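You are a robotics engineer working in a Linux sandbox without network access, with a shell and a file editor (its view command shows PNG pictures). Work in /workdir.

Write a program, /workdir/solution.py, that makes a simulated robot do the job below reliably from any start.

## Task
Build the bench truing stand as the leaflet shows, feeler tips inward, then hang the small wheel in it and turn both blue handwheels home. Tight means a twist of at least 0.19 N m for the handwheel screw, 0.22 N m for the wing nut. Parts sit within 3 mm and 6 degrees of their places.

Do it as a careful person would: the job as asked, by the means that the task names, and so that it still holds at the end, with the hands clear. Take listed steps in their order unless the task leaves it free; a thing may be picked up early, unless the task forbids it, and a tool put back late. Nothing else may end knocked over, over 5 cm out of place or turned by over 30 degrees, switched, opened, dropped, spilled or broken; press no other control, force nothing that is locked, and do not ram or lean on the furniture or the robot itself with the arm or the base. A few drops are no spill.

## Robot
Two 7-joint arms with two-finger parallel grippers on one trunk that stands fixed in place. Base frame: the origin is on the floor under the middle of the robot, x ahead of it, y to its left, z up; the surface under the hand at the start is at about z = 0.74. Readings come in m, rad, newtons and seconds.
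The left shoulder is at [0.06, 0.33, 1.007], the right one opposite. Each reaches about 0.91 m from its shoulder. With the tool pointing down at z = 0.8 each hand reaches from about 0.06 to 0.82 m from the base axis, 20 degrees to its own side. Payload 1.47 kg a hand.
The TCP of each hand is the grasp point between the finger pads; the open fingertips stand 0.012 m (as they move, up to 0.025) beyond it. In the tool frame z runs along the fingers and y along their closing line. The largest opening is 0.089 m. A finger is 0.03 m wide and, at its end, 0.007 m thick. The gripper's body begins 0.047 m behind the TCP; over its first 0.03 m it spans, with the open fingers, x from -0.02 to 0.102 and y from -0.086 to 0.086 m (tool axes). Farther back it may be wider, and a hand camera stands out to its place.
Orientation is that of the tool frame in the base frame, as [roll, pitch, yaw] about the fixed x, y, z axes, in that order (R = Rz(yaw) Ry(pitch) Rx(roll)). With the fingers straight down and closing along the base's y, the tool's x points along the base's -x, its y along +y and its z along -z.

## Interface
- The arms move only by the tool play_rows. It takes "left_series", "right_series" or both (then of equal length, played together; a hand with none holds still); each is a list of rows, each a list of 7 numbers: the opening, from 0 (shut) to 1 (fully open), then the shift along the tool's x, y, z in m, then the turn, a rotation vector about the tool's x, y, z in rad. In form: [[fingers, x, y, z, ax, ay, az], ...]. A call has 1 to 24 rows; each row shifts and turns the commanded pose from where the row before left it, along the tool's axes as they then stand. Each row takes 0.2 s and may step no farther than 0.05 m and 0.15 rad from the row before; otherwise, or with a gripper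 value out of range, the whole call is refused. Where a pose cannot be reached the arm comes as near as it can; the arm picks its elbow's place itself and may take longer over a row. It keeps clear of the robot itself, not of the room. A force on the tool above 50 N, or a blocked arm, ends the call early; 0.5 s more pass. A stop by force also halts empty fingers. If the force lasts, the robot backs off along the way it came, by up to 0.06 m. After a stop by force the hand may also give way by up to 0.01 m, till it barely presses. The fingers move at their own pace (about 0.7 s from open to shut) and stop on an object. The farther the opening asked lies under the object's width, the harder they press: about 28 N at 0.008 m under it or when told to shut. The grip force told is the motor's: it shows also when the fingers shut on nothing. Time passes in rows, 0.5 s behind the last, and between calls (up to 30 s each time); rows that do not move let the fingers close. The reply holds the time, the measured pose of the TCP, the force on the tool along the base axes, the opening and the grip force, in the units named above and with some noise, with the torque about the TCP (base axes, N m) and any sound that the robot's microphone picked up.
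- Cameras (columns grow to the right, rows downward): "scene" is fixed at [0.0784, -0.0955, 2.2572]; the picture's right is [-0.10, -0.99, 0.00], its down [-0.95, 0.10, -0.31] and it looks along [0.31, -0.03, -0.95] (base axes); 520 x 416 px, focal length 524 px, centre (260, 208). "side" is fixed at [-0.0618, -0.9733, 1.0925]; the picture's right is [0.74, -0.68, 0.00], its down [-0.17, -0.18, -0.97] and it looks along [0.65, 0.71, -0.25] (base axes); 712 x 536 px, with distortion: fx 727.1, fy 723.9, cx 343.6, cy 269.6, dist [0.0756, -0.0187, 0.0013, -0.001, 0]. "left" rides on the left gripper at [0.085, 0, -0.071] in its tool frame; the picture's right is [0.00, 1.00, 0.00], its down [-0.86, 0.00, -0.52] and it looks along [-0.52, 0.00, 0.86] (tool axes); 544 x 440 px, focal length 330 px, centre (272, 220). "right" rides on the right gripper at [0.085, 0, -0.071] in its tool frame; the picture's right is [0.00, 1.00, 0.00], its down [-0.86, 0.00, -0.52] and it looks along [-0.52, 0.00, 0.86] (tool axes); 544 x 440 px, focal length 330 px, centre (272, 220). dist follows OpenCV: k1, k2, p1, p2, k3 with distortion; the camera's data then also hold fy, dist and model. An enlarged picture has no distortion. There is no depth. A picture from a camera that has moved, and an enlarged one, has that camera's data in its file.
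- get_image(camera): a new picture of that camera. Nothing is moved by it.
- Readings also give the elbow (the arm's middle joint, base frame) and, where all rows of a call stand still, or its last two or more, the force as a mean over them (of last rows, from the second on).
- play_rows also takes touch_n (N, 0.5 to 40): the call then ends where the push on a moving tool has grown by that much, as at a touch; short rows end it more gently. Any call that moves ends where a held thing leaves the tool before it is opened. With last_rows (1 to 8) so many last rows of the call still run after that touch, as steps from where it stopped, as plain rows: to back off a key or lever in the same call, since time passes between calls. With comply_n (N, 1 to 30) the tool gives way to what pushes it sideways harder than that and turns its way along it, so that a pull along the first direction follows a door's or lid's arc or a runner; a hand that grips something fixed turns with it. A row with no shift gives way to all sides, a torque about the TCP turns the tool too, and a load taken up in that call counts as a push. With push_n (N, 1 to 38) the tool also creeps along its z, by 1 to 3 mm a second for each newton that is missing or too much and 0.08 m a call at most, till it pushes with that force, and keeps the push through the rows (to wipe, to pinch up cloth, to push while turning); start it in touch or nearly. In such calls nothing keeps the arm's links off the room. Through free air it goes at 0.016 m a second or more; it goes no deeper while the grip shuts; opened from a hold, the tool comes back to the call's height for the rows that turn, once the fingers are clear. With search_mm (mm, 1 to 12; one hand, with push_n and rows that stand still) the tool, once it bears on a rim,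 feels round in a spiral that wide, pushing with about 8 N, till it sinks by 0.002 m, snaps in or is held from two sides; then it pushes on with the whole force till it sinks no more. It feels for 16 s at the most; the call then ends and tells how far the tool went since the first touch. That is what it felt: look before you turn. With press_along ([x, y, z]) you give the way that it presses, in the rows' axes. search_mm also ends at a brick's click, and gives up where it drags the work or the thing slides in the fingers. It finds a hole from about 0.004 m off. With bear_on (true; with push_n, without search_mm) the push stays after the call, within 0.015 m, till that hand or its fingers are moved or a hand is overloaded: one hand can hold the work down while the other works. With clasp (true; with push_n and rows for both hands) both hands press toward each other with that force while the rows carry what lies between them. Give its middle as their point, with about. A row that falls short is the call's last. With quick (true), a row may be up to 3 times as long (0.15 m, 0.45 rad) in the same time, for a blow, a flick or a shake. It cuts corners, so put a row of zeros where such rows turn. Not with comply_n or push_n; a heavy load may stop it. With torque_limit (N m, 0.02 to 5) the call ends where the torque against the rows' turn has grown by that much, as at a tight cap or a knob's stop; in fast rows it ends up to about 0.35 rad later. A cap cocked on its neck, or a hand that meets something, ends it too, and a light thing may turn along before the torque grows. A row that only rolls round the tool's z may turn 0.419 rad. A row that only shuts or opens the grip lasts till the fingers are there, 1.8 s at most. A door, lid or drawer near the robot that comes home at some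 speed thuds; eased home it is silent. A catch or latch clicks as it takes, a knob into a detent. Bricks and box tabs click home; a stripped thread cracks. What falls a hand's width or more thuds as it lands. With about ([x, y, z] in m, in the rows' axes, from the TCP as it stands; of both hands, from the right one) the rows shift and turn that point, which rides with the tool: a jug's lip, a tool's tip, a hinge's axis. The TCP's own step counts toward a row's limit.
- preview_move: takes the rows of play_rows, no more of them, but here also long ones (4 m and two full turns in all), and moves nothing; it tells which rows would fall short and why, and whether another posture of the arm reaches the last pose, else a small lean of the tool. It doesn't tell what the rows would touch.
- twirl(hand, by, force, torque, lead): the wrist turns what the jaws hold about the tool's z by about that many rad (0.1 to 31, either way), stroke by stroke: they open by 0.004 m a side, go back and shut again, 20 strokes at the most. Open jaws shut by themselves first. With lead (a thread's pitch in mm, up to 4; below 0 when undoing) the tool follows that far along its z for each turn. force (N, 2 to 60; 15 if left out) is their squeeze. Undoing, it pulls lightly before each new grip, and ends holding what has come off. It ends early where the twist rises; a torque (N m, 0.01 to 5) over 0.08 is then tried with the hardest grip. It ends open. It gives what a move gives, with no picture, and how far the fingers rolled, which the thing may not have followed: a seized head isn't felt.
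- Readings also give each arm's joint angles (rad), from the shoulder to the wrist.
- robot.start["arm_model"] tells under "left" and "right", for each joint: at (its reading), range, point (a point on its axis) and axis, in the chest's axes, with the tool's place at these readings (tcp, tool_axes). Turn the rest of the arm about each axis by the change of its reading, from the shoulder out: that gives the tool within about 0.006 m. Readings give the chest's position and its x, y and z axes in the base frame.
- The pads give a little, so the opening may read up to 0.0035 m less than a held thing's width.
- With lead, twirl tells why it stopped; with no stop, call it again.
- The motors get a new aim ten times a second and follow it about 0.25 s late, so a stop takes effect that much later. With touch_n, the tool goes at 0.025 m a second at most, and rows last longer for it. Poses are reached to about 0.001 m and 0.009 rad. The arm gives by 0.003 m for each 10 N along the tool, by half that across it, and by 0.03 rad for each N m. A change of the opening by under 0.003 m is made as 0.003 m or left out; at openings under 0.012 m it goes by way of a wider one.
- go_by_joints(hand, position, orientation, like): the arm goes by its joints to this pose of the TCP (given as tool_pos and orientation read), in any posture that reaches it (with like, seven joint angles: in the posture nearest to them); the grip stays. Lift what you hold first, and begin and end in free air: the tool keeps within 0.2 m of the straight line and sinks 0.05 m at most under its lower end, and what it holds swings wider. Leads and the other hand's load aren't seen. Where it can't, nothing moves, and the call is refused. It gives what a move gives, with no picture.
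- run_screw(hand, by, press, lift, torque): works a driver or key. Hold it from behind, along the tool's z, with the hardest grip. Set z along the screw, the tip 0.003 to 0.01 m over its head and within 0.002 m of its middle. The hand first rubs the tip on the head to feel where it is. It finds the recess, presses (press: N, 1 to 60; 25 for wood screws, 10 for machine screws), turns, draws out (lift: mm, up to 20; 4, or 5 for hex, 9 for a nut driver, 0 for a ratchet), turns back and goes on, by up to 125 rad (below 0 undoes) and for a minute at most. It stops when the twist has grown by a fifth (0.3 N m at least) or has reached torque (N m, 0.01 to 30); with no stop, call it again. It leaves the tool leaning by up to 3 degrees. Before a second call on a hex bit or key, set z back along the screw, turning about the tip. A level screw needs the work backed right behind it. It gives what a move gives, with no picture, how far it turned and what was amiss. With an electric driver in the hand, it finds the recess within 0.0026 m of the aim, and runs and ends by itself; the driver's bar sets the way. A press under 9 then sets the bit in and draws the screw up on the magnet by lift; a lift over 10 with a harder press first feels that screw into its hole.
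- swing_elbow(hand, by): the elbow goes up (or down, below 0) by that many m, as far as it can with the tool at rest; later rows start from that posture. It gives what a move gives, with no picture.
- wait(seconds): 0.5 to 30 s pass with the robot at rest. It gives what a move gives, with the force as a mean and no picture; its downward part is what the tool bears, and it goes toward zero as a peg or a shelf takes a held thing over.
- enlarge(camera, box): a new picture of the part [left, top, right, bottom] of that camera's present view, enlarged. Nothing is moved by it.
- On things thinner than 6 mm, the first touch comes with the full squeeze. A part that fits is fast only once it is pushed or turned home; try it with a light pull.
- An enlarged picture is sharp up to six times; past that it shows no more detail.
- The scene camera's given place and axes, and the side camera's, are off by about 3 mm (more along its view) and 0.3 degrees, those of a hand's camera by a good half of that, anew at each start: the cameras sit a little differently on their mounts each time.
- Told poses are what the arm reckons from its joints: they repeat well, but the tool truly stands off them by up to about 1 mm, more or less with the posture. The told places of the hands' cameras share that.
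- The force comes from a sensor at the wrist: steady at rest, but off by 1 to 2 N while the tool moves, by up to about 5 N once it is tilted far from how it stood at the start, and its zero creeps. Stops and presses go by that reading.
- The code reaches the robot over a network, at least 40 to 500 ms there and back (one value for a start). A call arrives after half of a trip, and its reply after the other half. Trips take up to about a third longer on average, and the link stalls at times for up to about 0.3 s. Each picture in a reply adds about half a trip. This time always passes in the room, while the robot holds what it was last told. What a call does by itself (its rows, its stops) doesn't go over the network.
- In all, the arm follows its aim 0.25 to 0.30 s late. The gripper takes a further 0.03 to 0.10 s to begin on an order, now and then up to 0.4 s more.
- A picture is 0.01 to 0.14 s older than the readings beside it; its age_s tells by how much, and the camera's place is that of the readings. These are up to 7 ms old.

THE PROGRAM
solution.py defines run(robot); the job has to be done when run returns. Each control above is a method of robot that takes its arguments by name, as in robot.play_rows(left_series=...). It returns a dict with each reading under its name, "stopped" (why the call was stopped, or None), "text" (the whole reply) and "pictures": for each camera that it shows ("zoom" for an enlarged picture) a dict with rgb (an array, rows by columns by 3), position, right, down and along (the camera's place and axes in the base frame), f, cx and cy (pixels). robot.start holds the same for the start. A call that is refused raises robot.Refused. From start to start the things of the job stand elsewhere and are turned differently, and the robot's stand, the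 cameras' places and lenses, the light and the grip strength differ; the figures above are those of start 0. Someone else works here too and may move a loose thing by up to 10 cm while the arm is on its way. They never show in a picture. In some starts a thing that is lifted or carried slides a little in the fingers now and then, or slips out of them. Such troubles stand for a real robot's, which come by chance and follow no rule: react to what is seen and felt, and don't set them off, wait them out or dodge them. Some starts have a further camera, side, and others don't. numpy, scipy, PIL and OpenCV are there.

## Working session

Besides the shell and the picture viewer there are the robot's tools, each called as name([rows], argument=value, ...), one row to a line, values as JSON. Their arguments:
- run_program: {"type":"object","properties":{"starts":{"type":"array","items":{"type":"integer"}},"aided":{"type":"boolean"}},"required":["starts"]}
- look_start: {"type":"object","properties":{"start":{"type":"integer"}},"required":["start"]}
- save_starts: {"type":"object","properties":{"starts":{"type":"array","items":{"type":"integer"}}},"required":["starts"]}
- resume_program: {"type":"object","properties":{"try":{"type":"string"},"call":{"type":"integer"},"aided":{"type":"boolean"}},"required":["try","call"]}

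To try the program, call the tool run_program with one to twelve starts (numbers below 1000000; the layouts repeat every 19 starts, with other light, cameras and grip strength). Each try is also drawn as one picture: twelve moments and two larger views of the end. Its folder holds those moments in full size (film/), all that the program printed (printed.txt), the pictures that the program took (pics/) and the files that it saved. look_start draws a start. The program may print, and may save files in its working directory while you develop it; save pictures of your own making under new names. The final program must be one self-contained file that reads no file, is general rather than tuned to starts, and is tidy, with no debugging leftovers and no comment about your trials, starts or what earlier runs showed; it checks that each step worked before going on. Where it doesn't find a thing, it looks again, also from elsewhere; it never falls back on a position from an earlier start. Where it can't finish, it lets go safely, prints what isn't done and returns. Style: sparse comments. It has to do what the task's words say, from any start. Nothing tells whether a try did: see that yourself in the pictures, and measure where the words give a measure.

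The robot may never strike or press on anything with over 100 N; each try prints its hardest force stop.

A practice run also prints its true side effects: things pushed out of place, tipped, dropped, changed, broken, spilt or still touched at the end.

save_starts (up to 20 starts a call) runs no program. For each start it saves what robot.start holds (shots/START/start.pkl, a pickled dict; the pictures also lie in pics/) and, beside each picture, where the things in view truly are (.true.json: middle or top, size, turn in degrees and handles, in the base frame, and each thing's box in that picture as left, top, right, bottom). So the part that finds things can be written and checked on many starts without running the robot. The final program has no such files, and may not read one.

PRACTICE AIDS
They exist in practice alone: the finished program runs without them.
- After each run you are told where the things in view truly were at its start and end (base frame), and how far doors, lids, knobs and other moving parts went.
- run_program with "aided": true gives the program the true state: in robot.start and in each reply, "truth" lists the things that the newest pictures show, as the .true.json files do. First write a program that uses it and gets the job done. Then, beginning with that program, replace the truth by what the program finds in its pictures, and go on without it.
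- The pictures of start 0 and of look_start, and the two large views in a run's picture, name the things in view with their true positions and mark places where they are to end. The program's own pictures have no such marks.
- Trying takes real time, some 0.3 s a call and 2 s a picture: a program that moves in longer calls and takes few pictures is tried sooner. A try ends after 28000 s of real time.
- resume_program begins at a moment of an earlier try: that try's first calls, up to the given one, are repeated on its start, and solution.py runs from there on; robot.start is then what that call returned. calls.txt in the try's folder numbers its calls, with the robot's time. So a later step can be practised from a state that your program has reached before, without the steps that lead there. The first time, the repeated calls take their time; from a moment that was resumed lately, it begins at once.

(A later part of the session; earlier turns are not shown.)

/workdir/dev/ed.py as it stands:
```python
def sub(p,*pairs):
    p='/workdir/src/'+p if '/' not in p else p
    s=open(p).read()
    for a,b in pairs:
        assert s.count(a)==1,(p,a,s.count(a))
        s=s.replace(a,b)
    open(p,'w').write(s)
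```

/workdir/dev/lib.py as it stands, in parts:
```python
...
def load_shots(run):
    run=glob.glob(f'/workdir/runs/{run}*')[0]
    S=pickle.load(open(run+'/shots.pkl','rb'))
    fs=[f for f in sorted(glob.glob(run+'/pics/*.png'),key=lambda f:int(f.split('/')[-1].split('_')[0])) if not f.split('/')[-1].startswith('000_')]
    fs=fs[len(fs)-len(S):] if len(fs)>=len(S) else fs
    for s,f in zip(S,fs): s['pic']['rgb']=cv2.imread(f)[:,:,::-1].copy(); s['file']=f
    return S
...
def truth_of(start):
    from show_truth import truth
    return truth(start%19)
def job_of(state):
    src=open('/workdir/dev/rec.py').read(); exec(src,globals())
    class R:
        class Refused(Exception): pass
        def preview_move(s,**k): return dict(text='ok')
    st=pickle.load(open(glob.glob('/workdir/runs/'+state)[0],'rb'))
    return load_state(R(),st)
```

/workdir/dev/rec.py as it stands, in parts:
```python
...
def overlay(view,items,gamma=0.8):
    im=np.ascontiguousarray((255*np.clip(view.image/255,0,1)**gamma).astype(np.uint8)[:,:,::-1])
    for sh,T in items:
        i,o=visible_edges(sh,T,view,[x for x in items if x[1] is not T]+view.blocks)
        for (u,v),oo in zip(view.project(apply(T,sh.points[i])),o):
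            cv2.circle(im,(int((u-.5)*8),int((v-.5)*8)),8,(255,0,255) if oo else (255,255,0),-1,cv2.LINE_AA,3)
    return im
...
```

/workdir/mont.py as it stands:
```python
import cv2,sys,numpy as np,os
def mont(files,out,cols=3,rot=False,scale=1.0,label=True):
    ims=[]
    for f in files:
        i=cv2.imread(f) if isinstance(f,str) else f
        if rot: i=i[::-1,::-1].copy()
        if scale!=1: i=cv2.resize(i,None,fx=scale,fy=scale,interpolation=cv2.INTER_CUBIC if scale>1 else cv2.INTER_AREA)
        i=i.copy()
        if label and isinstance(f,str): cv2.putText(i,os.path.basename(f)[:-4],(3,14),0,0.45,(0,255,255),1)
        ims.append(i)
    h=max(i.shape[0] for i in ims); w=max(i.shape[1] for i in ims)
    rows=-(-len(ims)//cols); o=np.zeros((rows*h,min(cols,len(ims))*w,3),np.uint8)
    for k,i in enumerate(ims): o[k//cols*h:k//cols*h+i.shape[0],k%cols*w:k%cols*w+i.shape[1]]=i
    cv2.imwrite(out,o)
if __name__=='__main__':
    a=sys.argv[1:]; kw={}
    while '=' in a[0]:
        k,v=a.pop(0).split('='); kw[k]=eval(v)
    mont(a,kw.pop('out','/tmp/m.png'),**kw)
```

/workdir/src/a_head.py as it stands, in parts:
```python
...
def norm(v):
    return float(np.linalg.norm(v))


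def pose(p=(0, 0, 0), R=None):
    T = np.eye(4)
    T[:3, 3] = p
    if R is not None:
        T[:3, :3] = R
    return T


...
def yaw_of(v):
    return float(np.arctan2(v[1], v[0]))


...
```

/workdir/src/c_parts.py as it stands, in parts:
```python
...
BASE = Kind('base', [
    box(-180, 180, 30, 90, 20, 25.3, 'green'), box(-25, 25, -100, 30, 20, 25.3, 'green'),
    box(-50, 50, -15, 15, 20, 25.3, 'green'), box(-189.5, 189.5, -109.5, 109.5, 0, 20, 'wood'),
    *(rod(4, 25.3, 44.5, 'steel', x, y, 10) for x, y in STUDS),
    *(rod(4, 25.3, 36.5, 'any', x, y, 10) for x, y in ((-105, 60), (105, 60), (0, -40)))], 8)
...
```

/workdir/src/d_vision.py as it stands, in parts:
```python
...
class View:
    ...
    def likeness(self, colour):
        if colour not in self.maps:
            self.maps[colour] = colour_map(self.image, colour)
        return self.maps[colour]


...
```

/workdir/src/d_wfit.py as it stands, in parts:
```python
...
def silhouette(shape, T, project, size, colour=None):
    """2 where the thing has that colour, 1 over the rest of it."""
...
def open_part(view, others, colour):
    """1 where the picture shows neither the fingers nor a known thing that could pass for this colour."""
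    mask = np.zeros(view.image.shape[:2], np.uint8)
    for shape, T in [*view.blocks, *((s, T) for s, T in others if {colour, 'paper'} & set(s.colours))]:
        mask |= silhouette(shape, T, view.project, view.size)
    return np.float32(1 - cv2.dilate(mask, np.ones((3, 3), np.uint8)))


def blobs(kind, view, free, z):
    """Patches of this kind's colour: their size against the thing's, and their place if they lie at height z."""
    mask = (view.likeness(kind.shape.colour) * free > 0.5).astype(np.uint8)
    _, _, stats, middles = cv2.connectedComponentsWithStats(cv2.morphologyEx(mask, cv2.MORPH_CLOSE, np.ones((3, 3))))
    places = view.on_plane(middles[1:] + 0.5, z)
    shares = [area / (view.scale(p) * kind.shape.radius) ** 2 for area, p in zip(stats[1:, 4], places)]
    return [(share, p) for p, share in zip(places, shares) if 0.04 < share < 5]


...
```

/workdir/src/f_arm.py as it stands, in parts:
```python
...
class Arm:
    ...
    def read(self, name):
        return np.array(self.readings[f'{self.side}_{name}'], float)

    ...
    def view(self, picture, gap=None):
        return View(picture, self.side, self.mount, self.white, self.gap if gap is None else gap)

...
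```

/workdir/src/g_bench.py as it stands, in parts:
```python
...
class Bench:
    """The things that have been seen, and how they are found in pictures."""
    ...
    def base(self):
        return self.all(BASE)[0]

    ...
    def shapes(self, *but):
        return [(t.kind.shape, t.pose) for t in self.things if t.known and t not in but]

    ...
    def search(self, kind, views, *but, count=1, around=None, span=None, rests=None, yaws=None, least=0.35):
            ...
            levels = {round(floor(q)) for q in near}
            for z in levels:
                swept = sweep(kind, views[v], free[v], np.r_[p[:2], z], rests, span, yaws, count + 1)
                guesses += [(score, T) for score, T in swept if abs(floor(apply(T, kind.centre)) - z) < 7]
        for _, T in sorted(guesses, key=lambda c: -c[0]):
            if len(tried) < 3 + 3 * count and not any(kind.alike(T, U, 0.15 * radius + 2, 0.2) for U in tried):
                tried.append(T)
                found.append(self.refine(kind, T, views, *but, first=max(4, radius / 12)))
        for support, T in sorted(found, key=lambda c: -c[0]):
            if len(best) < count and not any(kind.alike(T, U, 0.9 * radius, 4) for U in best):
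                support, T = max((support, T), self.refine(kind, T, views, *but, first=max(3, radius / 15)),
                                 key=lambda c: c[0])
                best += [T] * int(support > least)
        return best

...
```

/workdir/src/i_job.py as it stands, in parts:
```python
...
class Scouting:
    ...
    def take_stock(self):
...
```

```bash
cd /workdir && sed -n 216,480p src/i_job.py; cat dev/rec.py dev/lib.py dev/ed.py lg mm
```

```text
    def set_down(self, thing, put, place):
        arm, kind = put.arm, thing.kind
        self.go(arm, moved(put.tool, kind.lift * Z))
        view = arm.look(apply(arm.pose @ arm.grip, kind.shape.middle), kind.shape.radius + 25)
        self.see_held(arm, view)
        wanted = put.tool @ inv(put.grip.pose)
        T = put.tool @ arm.grip
        drop = apply(wanted, kind.shape.corners)[:, 2].min() - apply(T, kind.shape.corners)[:, 2].min()
        tool = moved(put.tool, np.r_[(apply(wanted, kind.centre) - apply(T, kind.centre))[:2], drop])
        arm.move(moved(tool, 5 * Z), 12)
        met = arm.touch(moved(tool, -1.0 * Z), 2.5, 1.2)
        note('set down', met, (arm.pose - tool)[:3, 3], arm.force, show=(view, [(kind.shape, thing.pose)]))
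        self.release(put)
        thing.pose = place
        thing.known = self.relocate(arm, thing)

    def put_aside(self, arm):
        """Sets the held thing down wherever its present seat in the fingers allows."""
        thing, kind = arm.held, arm.held.kind
        grip, places = Grip(inv(arm.grip), arm.width, 0, 0, False, 10), [thing.home, *rest_places(self.bench, thing)]
        puts = Options(arm, kind, places, self.bench.hull(thing), kind.lift * Z, sway=kind.sway, grips=[grip])
        n = puts.cost[:, 0].argmin()
        if not np.isfinite(puts.cost[n, 0]):
            raise Trouble(f'there is no place to set the {kind.name} down')
        self.set_down(thing, puts.stance(n, 0), places[n])


# ---------------------------------------------------------------- the job

class Job(Handling):
    def __init__(self, robot):
        super().__init__(robot)
        self.sites = sites()

    def ends(self, site, thing):
        """Each arm's options for holding the thing at the site."""
        B, kind = self.bench.base.pose, site.kind
        if kind is NUT:
            return [Spin(arm, kind, B @ site.seat, self.bench.hull(thing)) for arm in self.arms]
        way, use = (site.entry + 10) * B[:3, :3] @ site.axis, [g.mounts for g in kind.grips]
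        ends = [Options(arm, kind, [B @ site.seat], self.bench.hull(thing), way, use) for arm in self.arms]
        for options in ends:
            sight = apply(B @ site.seat, site.focus) - (options.tools @ MOUNT)[..., :3, 3]
            options.all += 3 * (1 - np.abs(sight @ unit(way)) / np.linalg.norm(sight, axis=-1)) * site.axis[2]
        return ends

    def choose(self, site):
        """The thing to fetch for a site, the options for mounting it, and the next carry."""
        kind, bench, goal = site.kind, self.bench, (self.bench.base.pose @ site.seat)[:3, 3]
        if not bench.loose(kind):
            bench.things.append(Thing(kind, pose(goal)))
            bench.things[-1].known = False
        for thing in bench.loose(kind):
            if not thing.known:
                self.seek(thing)
        for thing in sorted(bench.loose(kind), key=lambda t: norm(t.middle - goal) - 500 * (apart(t.pose, t.home)[0] > 15)):
            ends = self.ends(site, thing)
            carry = plan(self.arms, bench, thing, np.array([o.cost[0] for o in ends]))
            if carry:
                return thing, ends, carry
        raise Trouble(f'no hand can bring the {kind.name} to its place')

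    def fetch(self, site):
        """Takes a thing in a grip that suits the site; gives the stance for mounting it."""
        for _ in range(8):
            thing, ends, (take, put, place) = self.choose(site)
            note('plan', thing.kind.name, take.arm.side, thing.kind.grips.index(take.grip), put is None)
            if self.pick(thing, take):
                if put is None:
                    return ends[self.arms.index(take.arm)].stance(0, thing.kind.grips.index(take.grip))
                self.set_down(thing, put, place)
        raise Trouble(f'the {site.kind.name} cannot be taken')

    def line_up(self, site, stance, height):
        """Brings the held thing before its site by sight; gives the tool's pose with the thing at its seat."""
        arm, bench = stance.arm, self.bench
        seat = inv(bench.base.pose) @ site.kind.nearest(stance.tool @ inv(stance.grip.pose), stance.tool @ arm.grip)
        axis = bench.base.pose[:3, :3] @ site.axis
        tool = bench.base.pose @ seat @ inv(arm.grip)
        for _ in range(4):
            self.go(arm, moved(tool, (height + 6.5) * axis))
            point = apply(arm.pose @ arm.grip, site.focus)
            view = arm.look(point, site.span)
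            self.see_held(arm, view)
            self.see_stand(view, point)
            before, tool = tool, bench.base.pose @ seat @ inv(arm.grip)
            note('aim', (tool - before)[:3, 3], show=(view, bench.shapes()))
            if arm.clearance(tool[None], arm.gap + 4, bench.hull(arm.held))[0] < -1:
                break
            if np.all(np.less(apart(before, tool), (5, 0.06))):
                arm.move(moved(tool, height * axis), 10)
                arm.settle(moved(tool, height * axis), 0.3)
                return tool
        raise Trouble(f'the {site.kind.name} sits badly in the fingers')

    def insert(self, site, stance):
        """Lines the held thing up and slides it in; gives its pose on the base."""
        arm, axis = stance.arm, self.bench.base.pose[:3, :3] @ site.axis

        def left():
            return np.dot((arm.pose - tool)[:3, 3], axis)

        for _ in range(4):
            tool = self.line_up(site, stance, site.entry + 2.5)
            arm.touch(moved(tool, -1.5 * axis), 3, 1.5)
            note('in', left(), (arm.pose - tool)[:3, 3], arm.force)
            if left() > site.entry - 2:
                arm.feel(-axis, 5, 4)
                note('felt', left(), (arm.pose - tool)[:3, 3], arm.force)
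            if 1.5 < left() < site.entry - 2:
                arm.wiggle(-axis, (tool @ arm.grip)[:3, 3], 0.04)
                arm.touch(moved(arm.aim, -(left() + 1.5) * axis), 3, 1.5)
                note('wiggled', left(), (arm.pose - tool)[:3, 3], arm.force)
            if left() < 1.5:
                return inv(self.bench.base.pose) @ tool @ arm.grip
            arm.move(moved(arm.aim, (site.entry + 6 - left()) * axis), 5)
        raise Trouble(f'the {site.kind.name} does not go in')

    def start_nut(self, site, stance):
        """Sets the held nut on its stud and gives it a first half turn; gives the tool's pose at the stud's top."""
        arm = stance.arm
        for attempt in range(5):
            tool = self.line_up(site, stance, 2.5)
            arm.touch(moved(tool, -4 * Z), 2.5, 1.0)
            if attempt and (tool - arm.pose)[2, 3] < 1.2:
                arm.feel(-Z, 4)
            arm.roll(PI, 0.2, push_n=4, torque_limit=0.15)
            note('started', (arm.pose - tool)[:3, 3], arm.force, arm.twist)
            if (tool - arm.pose)[2, 3] > 1.2 and arm.twist < 0.1 and arm.holds_back(Z):
                return tool
            arm.roll(-(rotvec(inv(tool) @ arm.aim)[2] + 1) % (2 * PI) - 2 * PI + 1)
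            arm.move(moved(arm.aim, 9 * Z), 2)
        raise Trouble('the wing nut does not take the thread')

    def regrip(self, arm, start, stroke):
        """Lets go, rolls back to the start of the stroke and takes hold again; gives the idle twist."""
        grip, clear = arm.held.kind.grips[0], arm.held.kind.thread.clear
        gap, high = grip.width + grip.slack, start @ shift(z=-clear)
        arm.play([arm.aim, *([arm.aim @ shift(z=-clear / 2), arm.aim @ shift(z=-clear)] if clear else [])], gap)
        arm.aim, idle = arm.pose, arm.twist
        path = [high @ turn(Z, a) for a in np.linspace(stroke, 0, int(stroke / 0.41) + 2)]
        path += [high, start @ shift(z=-clear / 2), start, start, start] if clear else [start, start]
        if arm.play(path, [gap] * (len(path) - 1) + [max(grip.width - 14, 0)]) or not -3 < arm.gap - grip.width < 3:
            raise Trouble(f'the {arm.held.kind.name} is not where it was')
        return idle

    def run_home(self, arm, top, stroke, roll, idle=0.0):
        """Turns the held thing, which is on its thread, till it is tight.

        `top` is the tool's pose at the thread's beginning and a stroke's start, `roll` how far it has come from that.
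        """
        thread, axis = arm.held.kind.thread, top[:3, 2]
        start, taken, snug = pose(arm.pose[:3, 3], top[:3, :3]), arm.pose, 0
        for _ in range(90):
            if roll > stroke - 0.04:
                chord = (arm.pose - taken)[:3, 3]
                off = (taken - start)[:3, 3] + (chord + np.cross(axis, chord) / np.tan(stroke / 2)) / 2
                start = moved(start, np.clip(off - axis * (off @ axis), -1, 1))
                roll, idle, taken = 0.0, self.regrip(arm, start, stroke), arm.pose
            left = thread.travel - (start - top)[:3, 3] @ axis
            if snug:
                came, stopped = arm.roll(0.05, 0.03)
            else:
                near = left < 1.5 + thread.lead * stroke / (2 * PI)
                came, stopped = arm.roll(stroke - roll, 0.15 if near else 0.4, thread.lead, torque_limit=0.13)
            roll, start = roll + came, moved(start, thread.lead * came / (2 * PI) * axis)
            note('stroke', roll, left, (inv(start) @ arm.pose)[:3, 3], arm.force @ start[:3, :3], '%.3f' % (arm.twist - idle), arm.gap, bool(stopped))
            if arm.twist - idle > thread.twist:
                if left > 3.5:
                    break
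                return
            snug = 3 if stopped or arm.twist - idle > 0.12 else max(snug - 1, 0)
        raise Trouble(f'the {arm.held.kind.name} does not come tight')

    def see_mounted(self, arm, site, guesses=()):
        """Sees whether the thing is at its site; gives its pose as seen."""
        bench, thing, kind = self.bench, site.thing, site.kind
        thing.pose = bench.base.pose @ thing.seat
        point = apply(thing.pose, site.focus) + 10 * Z
        view = arm.look(point, site.span)
        self.see_stand(view, point)
        others = bench.shapes(thing)
        T = in_phase(kind, thing.pose, [view], others)
        T, support = fit_kind(kind, [T, *(T @ guess for guess in guesses)], [view], (3, 3, 3, 0.03, 0.03, 0.1), others, (3, 2, 1.3, 0.9, 0.6))
        note('mounted', support, (T - thing.pose)[:3, 3], np.degrees(apart(kind.nearest(T, thing.pose), thing.pose)[1]), show=(view, others + [(kind.shape, T)]))
        return T

    def tighten(self, site):
        """Takes hold of a thing that is on its thread or in its bore, and turns it home."""
        thing, kind, bench, grip = site.thing, site.kind, self.bench, site.kind.grips[0]
        spin = min((Spin(arm, kind, bench.base.pose @ site.seat, bench.hull(thing)) for arm in self.arms),
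                   key=lambda s: s.least)
        arm, stance = spin.arm, spin.stance()
        note('spin', arm.side, spin.least, spin.stroke)
        self.go(arm, stance.hover, grip.width + grip.slack)
        T = self.see_mounted(arm, site, [turn(Z, a) @ shift(z=z) for a in np.arange(12) * PI / 12 for z in (-4, 0, 4)] * (kind is NUT))
        top = frame((bench.base.pose @ site.seat @ grip.pose)[:3, 3], stance.tool[:3, 2], stance.tool[:3, 0])
        sunk, roll = (T @ grip.pose - top)[:3, 3] @ top[:3, 2], rotvec(inv(top) @ T @ grip.pose)[2] % PI * (kind is NUT)
        tool = top @ turn(Z, roll) @ shift(z=sunk)
        arm.move(tool @ shift(z=-14), 12)
        arm.settle(arm.aim)
        arm.touch(tool, 4)
        arm.settle(tool)
        idle = arm.twist
        arm.set_gap(max(grip.width - 14, 0))
        note('gripped', arm.gap, sunk, roll, (inv(tool) @ arm.pose)[:3, 3], arm.force @ top[:3, :3], arm.twist - idle, arm.joints)
        if not -3 < arm.gap - grip.width < 3:
            raise Trouble(f'the {kind.name} is not at its place')
        arm.take(thing)
        if sunk < 2:
            roll += arm.roll(min(spin.stroke - roll, PI), 0.2, push_n=4, torque_limit=0.15)[0]
            note('started', roll, (inv(top) @ arm.pose)[:3, 3], arm.force @ top[:3, :3], arm.twist - idle, arm.joints)
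        self.run_home(arm, top, spin.stroke, roll, idle)
        self.finish(site, stance, moved(thing.seat, np.dot((site.seat - thing.seat)[:3, 3], site.axis) * site.axis - kind.thread.travel * site.axis))

    def finish(self, site, stance, seat):
        arm, thing = stance.arm, stance.arm.held
        self.release(stance)
        site.thing, thing.seat = thing, seat
        self.see_mounted(arm, site)

    def mount(self, site):
        stance = self.fetch(site)
        arm, thing = stance.arm, stance.arm.held
        if site.kind is NUT:
            top = self.start_nut(site, stance)
            site.thing, thing.seat = thing, moved(site.seat, -5 * Z)
            self.run_home(arm, top, PI, PI)
            seat = level(*site.seat[:2, 3], site.seat[2, 3] - NUT.thread.travel,
                         yaw_of((inv(self.bench.base.pose) @ arm.pose @ arm.grip)[:3, 0]))
        else:
            seat = self.insert(site, stance) @ shift(0, 0, -5 * (site.kind is WASHER))
        self.finish(site, stance, seat)
        if site.kind is SCREW:
            self.tighten(site)

    def recover(self):
        """Empties the hands after a step has gone wrong."""
        for arm in self.arms:
            arm.aim = arm.pose
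            if arm.held and arm.held.seat is None:
                self.put_aside(arm)
            elif arm.held or arm.gap < 10:
                arm.held = None
                arm.set_gap(arm.gap + 11)

    def work(self):
        if not self.bench.things:
            self.take_stock()
        for site in self.sites:
            if not site.done:
                checkpoint(self, site)
            for attempt in range(5):
                try:
                    if not site.done:
                        self.recover()
                        self.mount(site) if site.thing is None else self.tighten(site)
                        site.done = True
                except Trouble as trouble:
                    note('TROUBLE', trouble)
                    checkpoint(self, 'trouble')
            if not site.done:
                raise Trouble('gave up')
        for arm in self.arms:
            self.park(arm)
import pickle,time,os,sys,traceback,json,glob
np.set_printoptions(precision=2,suppress=True,linewidth=200)
DEV=json.load(open('/workdir/dev/conf.json'))
class Rec:
    def __init__(s,robot):
        s.robot=robot; s.start=robot.start; s.Refused=robot.Refused; s.n=0; s.t=0; s.rd={k:v for k,v in robot.start.items() if k!='pictures'}; s.shots=[]
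    def __getattr__(s,name):
        f=getattr(s.robot,name)
        def g(**k):
            s.n+=1; r=f(**k); s.t=r.get('t',s.t)
            s.rd.update({a:b for a,b in r.items() if a!='pictures'})
            ex={a:b for a,b in r.items() if not a.startswith(('left','right','chest','pictures','text','stopped','truth')) and a!='t' and name not in('preview_move','enlarge','get_image') and 'since the first' not in a}
            st=(r.get('stopped') or '').replace('the force on the tool changed by as much as was asked','touch').split('; the commanded')[0]
            if (st and 'touch' not in st) or ex or name=='twirl' or 'search_mm' in k: note('  reply',name,st[:140],ex or '',[l for l in r['text'].split('\n') if not l.startswith(('left','right','chest','t:','stopped in'))] if name=='twirl' else '')
            if name=='preview_move' and 'fall short' in r['text']: note('  preview',r['text'][:300].replace('\n',' '),np.array(s.rd[list(k)[0][:-7]+'_joint angles']))
            if name in('get_image','enlarge'):
                p=list(r['pictures'].values())[0]
                s.shots.append(dict(n=s.n,cam=k['camera'],rd={a:b for a,b in s.rd.items() if a!='arm_model'},pic={a:b for a,b in p.items() if a!='rgb'}))
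                pickle.dump(s.shots,open('shots.pkl','wb'))
            return r
        return g
REC=None
def overlay(view,items,gamma=0.8):
    im=np.ascontiguousarray((255*np.clip(view.image/255,0,1)**gamma).astype(np.uint8)[:,:,::-1])
    for sh,T in items:
        i,o=visible_edges(sh,T,view,[x for x in items if x[1] is not T]+view.blocks)
        for (u,v),oo in zip(view.project(apply(T,sh.points[i])),o):
            cv2.circle(im,(int((u-.5)*8),int((v-.5)*8)),8,(255,0,255) if oo else (255,255,0),-1,cv2.LINE_AA,3)
    return im
def note(*a,show=None):
    n,t=(REC.n,REC.t) if REC else (0,0)
    line='[%d %.0fs] '%(n,t)+' '.join('%.2f'%x if isinstance(x,(float,np.floating)) else str(x) for x in a).replace('array','')
    if REC is None: print(line); return
    open('log.txt','a').write(line+'\n')
    if show: cv2.imwrite('ov_%04d_%s.png'%(n,str(a[0]).replace(' ','')),overlay(*show))
KINDS={k.name:k for k in (BASE,LEAFLET,TRAY,UPRIGHT,BAR,WASHER,NUT,FEELER,SCREW,WHEEL,CRADLE,CHOCK)}
def dump_state(job):
    b=job.bench; ix=lambda t:None if t is None else b.things.index(t)
    return dict(n=REC.n,back=b.back,things=[{**t.__dict__,'kind':t.kind.name} for t in b.things],sites=[{k:v for k,v in s.__dict__.items() if k in('done',)}|dict(thing=ix(s.thing)) for s in job.sites],
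      arms=[{k:v for k,v in a.__dict__.items() if k not in('robot','readings','chain','held')}|dict(held=ix(a.held)) for a in job.arms],rd={k:v for k,v in job.arms[0].readings.items() if k!='pictures'})
def load_state(robot,st):
    class S: pass
    r=S(); r.start={**st['rd'],'pictures':{a['side']:a['lens'] for a in st['arms']}}
    job=Job(r); b=job.bench; b.back=st.get('back',775)
    for d in st['things']:
        t=Thing(KINDS[d['kind']],d['pose']); t.__dict__.update({k:v for k,v in d.items() if k!='kind'}); b.things.append(t)
    for s,d in zip(job.sites,st['sites']): s.__dict__.update(d); s.thing=None if d['thing'] is None else b.things[d['thing']]; s.done=d.get('done',s.thing is not None)
    for a,d in zip(job.arms,st['arms']): a.__dict__.update(d); a.robot=robot; a.held=None if d['held'] is None else b.things[d['held']]
    return job
class Enough(BaseException): pass
def checkpoint(job,site):
    k=job.sites.index(site) if isinstance(site,Site) else site
    if REC is None: return
    note('=== site',k); pickle.dump(dump_state(job),open('state_%s_%d.pkl'%(k,REC.n),'wb'))
    if k==DEV.get('until'): raise Enough()
def run(robot):
    global REC
    REC=Rec(robot)
    if DEV.get('state'):
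        st=pickle.load(open(glob.glob('/workdir/runs/'+DEV['state'])[0],'rb')); REC.n=DEV.get('call',st['n']); st['rd'].update({k:v for k,v in robot.start.items() if k!='pictures'}); REC.rd.update(st['rd']); job=load_state(REC,st); note('resumed',st['rd']['t'],robot.start.get('t'))
    else: job=Job(REC)
    for k in DEV.get('skip',[]): job.sites[k].skip=True
    try:
        exec(open('/workdir/dev/'+DEV['script']).read(),globals()|dict(job=job)) if DEV.get('script') else job.work()
    except Enough: pass
    except Exception: note(traceback.format_exc()); print('FAILED',traceback.format_exc().split('\n')[-2])
import sys,glob,pickle,json,time
sys.path.insert(0,'/workdir'); sys.path.insert(0,'/workdir/dev')
for f in sorted(glob.glob('/workdir/src/[a-z]_*.py')): exec(compile(open(f).read(),f,'exec'))
from mont import mont
np.set_printoptions(precision=2,suppress=True,linewidth=170)
def tool_of(rd,h): return pose(1000*np.array(rd[h+'_tool_pos']),Rotation.from_euler('xyz',rd[h+'_orientation']).as_matrix())
def load_shots(run):
    run=glob.glob(f'/workdir/runs/{run}*')[0]
    S=pickle.load(open(run+'/shots.pkl','rb'))
    fs=[f for f in sorted(glob.glob(run+'/pics/*.png'),key=lambda f:int(f.split('/')[-1].split('_')[0])) if not f.split('/')[-1].startswith('000_')]
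    fs=fs[len(fs)-len(S):] if len(fs)>=len(S) else fs
    for s,f in zip(S,fs): s['pic']['rgb']=cv2.imread(f)[:,:,::-1].copy(); s['file']=f
    return S
def view_of(s,mount=MOUNT,white=(1,1,1)): return View(s['pic'],s['cam'],mount,white,1000*s['rd'][s['cam']+'_finger_gap'])
def overlay(view,items,others=(),k=1,gamma=0.8):
    im=(255*np.clip(view.image/255,0,1)**gamma).astype(np.uint8)[:,:,::-1]
    im=cv2.resize(im,None,fx=k,fy=k,interpolation=cv2.INTER_CUBIC)
    for sh,T in items:
        i,o=visible_edges(sh,T,view,[x for x in list(items)+list(others) if x[1] is not T]+view.blocks)
        for (u,v),oo in zip(view.project(apply(T,sh.points[i])),o):
            cv2.circle(im,(int((u*k-.5)*8),int((v*k-.5)*8)),7,(255,0,255) if oo else (255,255,0),-1,cv2.LINE_AA,3)
    return im

def calibrated(S,n=7):
    W={h:white_of([s['pic'] for s in S[:n] if s['cam']==h]) for h in('left','right')}
    m=adjust([],[view_of(s,MOUNT,W[s['cam']]) for s in S[:n]],dict(left=MOUNT,right=MOUNT))
    return {h:(m[h],W[h]) for h in W}
def truth_of(start):
    from show_truth import truth
    return truth(start%19)
def job_of(state):
    src=open('/workdir/dev/rec.py').read(); exec(src,globals())
    class R:
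        class Refused(Exception): pass
        def preview_move(s,**k): return dict(text='ok')
    st=pickle.load(open(glob.glob('/workdir/runs/'+state)[0],'rb'))
    return load_state(R(),st)
def sub(p,*pairs):
    p='/workdir/src/'+p if '/' not in p else p
    s=open(p).read()
    for a,b in pairs:
        assert s.count(a)==1,(p,a,s.count(a))
        s=s.replace(a,b)
    open(p,'w').write(s)
#!/usr/bin/env python3
# lg RUN [from to] [width]
import sys,glob,re
a=sys.argv[1:]; f=glob.glob('/workdir/runs/'+a[0].replace(':','_start')+('' if ':' in a[0] else '*')+'/log.txt')[0]
lo,hi=(int(a[1]),int(a[2])) if len(a)>2 else (0,1e9); w=int(a[3]) if len(a)>3 else 150; n=0; last=None
for l in open(f):
    m=re.match(r'\[(\d+) (\d+)s\] *(.*)',l)
    if m: n=int(m[1]); t=m[3]
    elif l.startswith('    ') or not l.strip(' ~^\n'): continue
    else: t=l.strip()
    if not lo<=n<=hi or 'get_image' in t or 'torque grew' in t or t.startswith('stroke') and 'ALL' not in a: continue
    t=re.sub(r'(\d\.\d)\d+(?=[ \]])',r'\1',t) if 0 else t
    t=re.sub(r'\[[^\[\]]*\]',lambda x:'('+' '.join('%g'%round(float(v),1) if re.match(r'^-?[\d.]+(e.*)?$',v) else v for v in x[0][1:-1].replace(',',' ').split())+')',t).replace('reply play_rows stopped in ','').replace('it sank and bears again, or is held from two sides','sank')[:w]
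    print(('' if n==last else '\n%d '%n)+t,end='; '); last=n
print()
#!/usr/bin/env python3
import sys,glob,cv2
sys.path.insert(0,'/workdir')
from mont import mont
a=sys.argv[1:]; cols=int(a[0]); sc=float(a[1]); fs=[f for g in a[2:] for f in sorted(glob.glob('/workdir/runs/'+g))]
print([f.split('/')[-1] for f in fs]); mont([cv2.imread(f) for f in fs],'/tmp/m.png',cols=cols,scale=sc)
```

```bash
cd /workdir && ls runs | tail -20; ls runs/025_start14 | head -30; ls dev; cat show_truth.py; python3 show_truth.py 15
```

```text
013_start11
014_start11
015_start11
016_start11
017_start11
018_start11
019_start11
020_start11
021_start11
022_start11
023_start11
024_start11
025_start14
025_start15
025_start16
025_start17
025_start18
025_start19
025_start25
025_start31
calls.txt
film
film.png
log.txt
ov_0032_relocate.png
ov_0046_aim.png
ov_0054_mounted.png
ov_0061_relocate.png
ov_0076_aim.png
ov_0086_mounted.png
ov_0090_relocate.png
ov_0103_aim.png
ov_0116_mounted.png
ov_0121_relocate.png
ov_0134_aim.png
ov_0137_aim.png
ov_0145_mounted.png
ov_0150_relocate.png
ov_0162_aim.png
ov_0172_mounted.png
ov_0177_relocate.png
ov_0190_aim.png
ov_0198_mounted.png
ov_0203_relocate.png
ov_0224_setdown.png
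ov_0227_relocate.png
ov_0235_relocate.png
ov_0247_relocate.png
ov_0247_searched.png
ov_0255_relocate.png
both.sh
calib.py
conf.json
ed.py
lib.py
models0.py
rec.py
rect.py
stock
t_adj.py
t_chain.py
t_crop.py
t_map.py
t_maps.py
t_nut.py
t_plan.py
t_stock.py
x1.py
x2.py
x3.py
x4.py
import json,glob,sys,pickle
def truth(s):
    seen={}
    for f in sorted(glob.glob(f'/workdir/shots/{s}/pics/*.true.json')):
        for t in json.load(open(f))['things']:
            seen[(t['name'],tuple(t.get('centre',t.get('top',[]))))]=t
    return [seen[k] for k in sorted(seen)]
if __name__=='__main__':
  for s in sys.argv[1:]:
    d=pickle.load(open(f'shots/{s}/start.pkl','rb'))
    print('=== start',s, d['left_tool_pos'][:3],d['right_tool_pos'], 'side' in d['pictures'])
    o={}
    for t in truth(s):
        o.setdefault(t['name'],[]).append('(%d %d %d)'%(t['centre'][0]*1000,t['centre'][1]*1000,t['yaw']))
    print('; '.join(k.split()[-1]+''.join(v) for k,v in o.items() if k not in('stud washer',)))
=== start 15 [0.3707, 0.1242, 1.1136] [0.3824, -0.2595, 1.1115] True
bar(438 -430 -101); screw(408 303 10)(448 -259 -170); feeler(541 -396 0)(541 -340 0); cradle(447 -266 -88); wheel(603 474 161); base(554 54 -91); upright(607 327 7)(749 -215 -7); nut(384 -285 74)(530 -194 -168)(792 -316 -4)
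```

View /workdir/start0/pics/000_side.png

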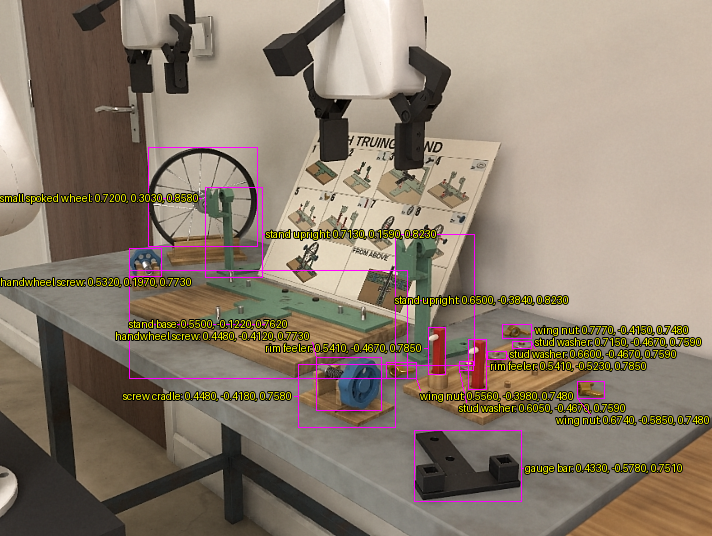

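```bash
cd /workdir && cat dev/t_stock.py dev/both.sh dev/t_plan.py; for s in 14 15 16 17 18 19 25 31; do head -c 900 runs/025_start$s/log.txt | grep -m2 -E "stock|pegs" | cut -c1-420; done
```

```text
exec(open('/workdir/dev/lib.py').read()); exec(open('/workdir/dev/rec.py').read(),globals())
NAMES={'base':'stand base','upright':'stand upright','gauge bar':'gauge bar','washer':'stud washer','wing nut':'wing nut','feeler':'rim feeler','handwheel':'handwheel screw','wheel':'small spoked wheel'}
ims=[]
for run in sys.argv[1:]:
    S=load_shots(run); cal=calibrated(S,7); d=pickle.load(open(f'/workdir/shots/{run.split("start")[1]}/start.pkl','rb'))
    S=S[:7]+[dict(pic=d['pictures'][h],cam=h,rd=d) for h in('left','right')]; V=[view_of(s,*cal[s['cam']]) for s in S]
    B=Bench(); t=time.time(); B.find_large(V); adjust(B.things,V,{h:cal[h][0] for h in cal}); B.find_rest(V); tr=truth_of(int(run.split('start')[1]))
    print(run,'%.1fs'%(time.time()-t))
    o=[]
    for n,N in NAMES.items():
        for x in tr:
            if x['name']==N:
                d=min([t.middle-1000*np.array(x['centre']) for t in B.things if t.kind.name==n]+[np.full(3,999)],key=norm)
                if norm(d)>3.9: o.append('%s(%.0f %.0f %.0f)'%(n[:5],*d))
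    if o: print('   OFF',' '.join(o))
    ims=[overlay(v,B.shapes()) for v in V]
    pickle.dump([(t.kind.name,t.pose) for t in B.things],open('/workdir/dev/stock/%s.pkl'%run,'wb'))
mont(ims,'/tmp/m.png',cols=4,scale=.65)
R=$(ls /workdir/dev/stock | sed 's/.pkl//'); A=$(echo $R | tr ' ' '\n' | awk 'NR%2'); B=$(echo $R | tr ' ' '\n' | awk 'NR%2==0'); export OMP_NUM_THREADS=1 OPENBLAS_NUM_THREADS=1
python3 /workdir/dev/$1 $A > /tmp/o1 2>&1 & python3 /workdir/dev/$1 $B > /tmp/o2 2>&1; wait; cat /tmp/o1 /tmp/o2
exec(open('/workdir/dev/lib.py').read()); exec(open('/workdir/dev/rec.py').read(),globals())
class Rb:
    class Refused(Exception): pass
def job_for(run):
    d=pickle.load(open(f'/workdir/shots/{run.split("start")[1]}/start.pkl','rb')); rb=Rb(); rb.start=d
    job=Job(rb); job.bench.things=[Thing(KINDS[n],T) for n,T in pickle.load(open('/workdir/dev/stock/%s.pkl'%run,'rb'))]
    job.bench.find_back([view_of(s) for s in load_shots(run)[:7]])
    return job
def dry(job,stop=99):
    B=job.bench; out=[]
    for k,site in enumerate(job.sites):
        if k==stop: break
        goal=B.base.pose@site.seat; kind=site.kind; o=kind.name[:2]+':'; th=None
        if not B.loose(kind): out.append('none'); continue
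        for _ in range(4):
            try: th,E,(take,put,place)=job.choose(site)
            except Trouble as e: o+='FAIL'; th=B.loose(kind)[0]; break
            g=kind.grips.index(take.grip); o+=take.arm.side[0].upper()+str(g)
            if put is None: o+='(%.0f)'%E[job.arms.index(take.arm)].cost[0,g]; break
            th.pose=place
        th.seat=site.seat@(shift(0,0,-11) if kind is NUT else shift(0,0,-5) if kind is WASHER else np.eye(4)); th.pose=B.base.pose@th.seat
        if kind is SCREW: o+='s%.0f'%min(Spin(a,kind,goal,B.hull(th)).least for a in job.arms)
        out.append(o)
    return out
if __name__=='__main__':
  for run in sys.argv[1:]:
    t0=time.time(); job=job_for(run); out=dry(job); print(run[9:],'%.0f'%job.bench.back,' '.join(out[6:9]),[o for o in out if 'FAIL' in o],flush=True)
[24 27s] pegs [0.9  0.88 0.88 0.04 0.03 0.02]
[24 27s] stock [] 738.00 [('bas', 381, 15, 762), ('lea', 601, 7, 873), ('tra', 480, -396, 754), ('gau', 301, -464, 751), ('upr', 499, 273, 823), ('upr', 515, -260, 823), ('fee', 391, -424, 785), ('fee', 391, -368, 785), ('was', 511, -367, 759), ('was', 566, -368, 759), ('was', 455, -368, 759), ('whe', 490, 395, 858), ('cho', 490, 395, 762), ('han', 274, -306, 773), ('cra', 270, -317, 758), ('han', 321, 298, 773), ('c
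[25 33s] pegs [0.91 0.89 0.86 0.04 0.03 0.02]
[25 33s] stock [] 889.86 [('bas', 552, 54, 762), ('lea', 775, 68, 873), ('tra', 629, -366, 754), ('gau', 438, -430, 751), ('upr', 605, 327, 823), ('upr', 748, -214, 823), ('fee', 540, -395, 785), ('fee', 540, -339, 785), ('was', 604, -338, 759), ('was', 659, -338, 759), ('was', 714, -337, 759), ('whe', 600, 473, 858), ('cho', 600, 473, 762), ('han', 406, 302, 773), ('cra', 405, 313, 758), ('han', 446, -259, 773), ('c
[26 32s] pegs [0.9  0.89 0.85 0.04 0.03 0.03]
[26 32s] stock [] 787.57 [('bas', 425, 55, 762), ('lea', 658, 34, 873), ('tra', 552, -345, 754), ('gau', 341, -411, 751), ('upr', 479, -213, 823), ('upr', 537, 295, 823), ('fee', 476, -400, 785), ('fee', 458, -347, 785), ('was', 520, -327, 759), ('was', 572, -310, 759), ('was', 624, -292, 759), ('whe', 641, 439, 858), ('cho', 641, 439, 762), ('han', 391, 372, 773), ('cra', 393, 384, 758), ('han', 356, -264, 773), ('c
[25 36s] pegs [0.91 0.91 0.91 0.04 0.04 0.03]
[25 36s] stock [] 786.32 [('bas', 461, 99, 762), ('lea', 680, 75, 873), ('tra', 536, -306, 754), ('gau', 350, -370, 751), ('upr', 577, 353, 823), ('upr', 618, -184, 823), ('fee', 448, -335, 785), ('fee', 447, -279, 785), ('was', 511, -278, 759), ('was', 566, -277, 759), ('was', 621, -276, 759), ('whe', 557, 506, 858), ('cho', 557, 506, 762), ('han', 352, -210, 773), ('cra', 355, -221, 758), ('han', 351, 370, 773), ('
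[24 29s] pegs [0.79 0.77 0.74 0.04 0.03 0.03]
[24 29s] stock ['wing nut'] 792.40 [('bas', 420, 73, 762), ('lea', 662, 97, 873), ('tra', 542, -292, 754), ('gau', 334, -407, 751), ('upr', 490, 338, 823), ('upr', 522, -182, 823), ('fee', 453, -319, 785), ('fee', 453, -263, 785), ('was', 518, -263, 759), ('was', 573, -264, 759), ('was', 628, -265, 759), ('whe', 470, 524, 858), ('cho', 470, 524, 762), ('han', 361, 379, 773), ('cra', 355, 388, 758), ('han', 364, -234,
[24 30s] pegs [0.8  0.78 0.78 0.05 0.04 0.03]
[24 30s] stock [] 901.90 [('bas', 551, -122, 762), ('lea', 783, -109, 873), ('tra', 630, -495, 754), ('gau', 433, -577, 751), ('upr', 713, 159, 823), ('upr', 650, -384, 823), ('fee', 540, -523, 785), ('fee', 540, -467, 785), ('was', 605, -467, 759), ('was', 715, -468, 759), ('was', 660, -467, 759), ('whe', 721, 303, 858), ('cho', 721, 303, 762), ('han', 534, 196, 773), ('cra', 538, 207, 758), ('han', 451, -411, 773),
[25 31s] pegs [0.88 0.85 0.81 0.04 0.03 0.03]
[25 31s] stock [] 844.10 [('bas', 486, 91, 762), ('lea', 733, 92, 873), ('tra', 582, -297, 754), ('gau', 383, -338, 751), ('upr', 647, 341, 823), ('upr', 597, -175, 823), ('fee', 494, -329, 785), ('fee', 492, -273, 785), ('was', 557, -270, 759), ('was', 612, -267, 759), ('was', 667, -265, 759), ('whe', 683, 490, 858), ('cho', 683, 490, 762), ('han', 490, 428, 773), ('cra', 493, 439, 758), ('han', 356, -183, 773), ('c
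[25 30s] pegs [0.9  0.88 0.85 0.05 0.04 0.03]
[25 30s] stock [] 897.69 [('bas', 558, 17, 762), ('lea', 785, 41, 873), ('tra', 630, -345, 754), ('gau', 433, -449, 751), ('upr', 664, -214, 823), ('upr', 603, 256, 823), ('fee', 540, -373, 785), ('fee', 540, -317, 785), ('was', 605, -317, 759), ('was', 660, -317, 759), ('was', 715, -317, 759), ('whe', 629, 468, 858), ('cho', 629, 468, 762), ('han', 435, -271, 773), ('cra', 428, -280, 758), ('han', 447, 282, 773), ('
```

```bash
cd /workdir && cat > dev/t_stock2.py <<'EOF'
exec(open('/workdir/dev/lib.py').read()); exec(open('/workdir/dev/rec.py').read(),globals())
NAMES={'base':'stand base','upright':'stand upright','gauge bar':'gauge bar','washer':'stud washer','wing nut':'wing nut','feeler':'rim feeler','handwheel':'handwheel screw','wheel':'small spoked wheel'}
def restock(run):
    S=load_shots(run); job=job_of(run+'/state_0_*'); arms={a.side:a for a in job.arms}; job.bench=Bench()
    n0=int(glob.glob('/workdir/runs/'+run+'/state_0_*')[0].split('_')[-1][:-4]); S=[s for s in S if s['n']<=n0]
    rounds=[S[:7],S[7:]]
    for a in job.arms: a.readings[a.side+'_finger_gap']=0.0888
    job.overview=lambda st:[(arms[s['cam']],s['pic']) for s in rounds.pop(0)]
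    globals()['note']=lambda *a,**k:None
    job.take_stock(); return job
if __name__=='__main__':
  for run in sys.argv[1:]:
    t=time.time(); job=restock(run); B=job.bench; tr=truth_of(int(run.split('start')[1])); o=[]
    for n,N in NAMES.items():
        for x in tr:
            if x['name']==N:
                d=min([t.middle-1000*np.array(x['centre']) for t in B.things if t.kind.name==n]+[np.full(3,999)],key=norm)
                if norm(d)>3.9: o.append('%s(%.0f %.0f %.0f)'%(n[:5],*d))
    print(run,'%.0fs'%(time.time()-t),'base yaw %.0f'%np.degrees(yaw_of(B.base.pose[:3,0])),'OFF',' '.join(o),flush=True)
    pickle.dump(([(t.kind.name,t.pose) for t in B.things],B.back),open('/workdir/dev/stock2/%s.pkl'%run,'wb'))
EOF
mkdir -p dev/stock2
cat > dev/par.sh <<'EOF'
S=$1; shift; A=$(echo $@ | tr ' ' '\n' | awk 'NR%2'); B=$(echo $@ | tr ' ' '\n' | awk 'NR%2==0'); export OMP_NUM_THREADS=1 OPENBLAS_NUM_THREADS=1
python3 /workdir/dev/$S $A > /tmp/o1 2>&1 & python3 /workdir/dev/$S $B > /tmp/o2 2>&1; wait; cat /tmp/o1 /tmp/o2
EOF
python3 - <<'EOF'
exec(open('/workdir/dev/ed.py').read())
sub('d_wfit.py',('''def blobs(kind''','''def coverage(shape, T, views, free):
    """The share of the thing's main colour that the pictures show where it is due."""
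    due = [(silhouette(shape, T, view.project, view.size, shape.colour) == 2) * f for view, f in zip(views, free)]
    return sum(np.sum(d * view.likeness(shape.colour)) for d, view in zip(due, views)) / (sum(map(np.sum, due)) + 1)


def blobs(kind'''))
sub('g_bench.py',('''        for support, T in sorted(found, key=lambda c: -c[0]):
''','''        for support, T in sorted(found, key=lambda c: -c[0] - 0.5 * coverage(kind.shape, c[1], views, free)):
'''))
EOF
bash dev/par.sh t_stock2.py $(cd runs; ls -d 025*)
```

```text
Traceback (most recent call last):
  File "/workdir/dev/t_stock2.py", line 13, in <module>
    t=time.time(); job=restock(run); B=job.bench; tr=truth_of(int(run.split('start')[1])); o=[]
                                                                  ^^^^^^^^^
AttributeError: 'function' object has no attribute 'split'
Traceback (most recent call last):
  File "/workdir/dev/t_stock2.py", line 13, in <module>
    t=time.time(); job=restock(run); B=job.bench; tr=truth_of(int(run.split('start')[1])); o=[]
                                                                  ^^^^^^^^^
AttributeError: 'function' object has no attribute 'split'
```

```bash
cd /workdir && python3 - <<'EOF'
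s=open('dev/lib.py').read()
s=s.replace("    src=open('/workdir/dev/rec.py').read(); exec(src,globals())\n","    if 'load_state' not in globals(): exec(open('/workdir/dev/rec.py').read(),globals())\n")
open('dev/lib.py','w').write(s)
EOF
bash dev/par.sh t_stock2.py $(cd runs; ls -d 025*)
```

```text
025_start14 16s base yaw -89 OFF 
025_start16 17s base yaw -85 OFF 
025_start18 28s base yaw -90 OFF 
025_start25 17s base yaw 80 OFF 
025_start15 15s base yaw -91 OFF 
025_start17 16s base yaw -90 OFF 
025_start19 16s base yaw -86 OFF 
025_start31 18s base yaw -90 OFF 
```

```bash
cd /workdir && cat > /tmp/t.py <<'EOF'
exec(open('/workdir/dev/t_stock2.py').read().split("if __name__")[0])
run='025_start25'
old=Bench.refine
def ref(s,kind,T,views,*a,**k):
    r=old(s,kind,T,views,*a,**k)
    if kind is BASE:
        free=[open_part(v,[],'green') for v in views]
        print(T[:3,3],np.degrees(yaw_of(T[:3,0])),'->',r[0],r[1][:3,3],np.degrees(yaw_of(r[1][:3,0])),coverage(kind.shape,r[1],views,free))
        globals()['V']=views
    return r
Bench.refine=ref
job=restock(run)
mont([overlay(v,job.bench.shapes()) for v in V],'/tmp/m.png',cols=3,scale=.7)
EOF
python3 /tmp/t.py; python3 show_truth.py 6
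```

```text
[487.07  89.96 740.  ] 80.28288056619793 -> 0.6482747365220738 [486.8   91.46 740.01] 79.80956457665937 0.8743305
[371.91 113.21 740.  ] -100.39915262171034 -> 0.19652780679608925 [368.47 112.59 740.  ] -100.18458495709697 0.7102517
[491.09 133.9  740.  ] 80.28288056619793 -> 0.3833228458119194 [494.32 133.09 740.03] 79.74018349393046 0.6846692
[489.72  89.92 740.  ] -100.39915262171034 -> 0.6400563246641424 [486.88  91.47 739.99] -100.23023449660272 0.32639167
[468.   -1.9 740. ] 78.52486128372644 -> 0.34984993068678877 [469.85  -2.76 740.02] 79.62130480038206 0.44465998
[517.55 256.06 740.  ] 77.93885485623595 -> 0.2390354222479596 [516.8  256.38 740.02] 79.7463136387798 0.3803071
[486.8   91.46 740.01] 79.80956457665937 -> 0.6470940844054838 [486.81  91.5  740.01] 79.7942490637257 0.874197
=== start 6 [0.3582, 0.1583, 1.0883] [0.4129, -0.2073, 1.0908] True
bar(383 -338 -56); screw(356 -183 -176)(487 428 -9); feeler(493 -273 3)(495 -329 3); cradle(355 -190 -93); wheel(682 489 177); base(486 90 80); upright(597 -175 9)(646 340 2); nut(486 -219 -134)(569 -396 -138)(707 -162 -127)
```

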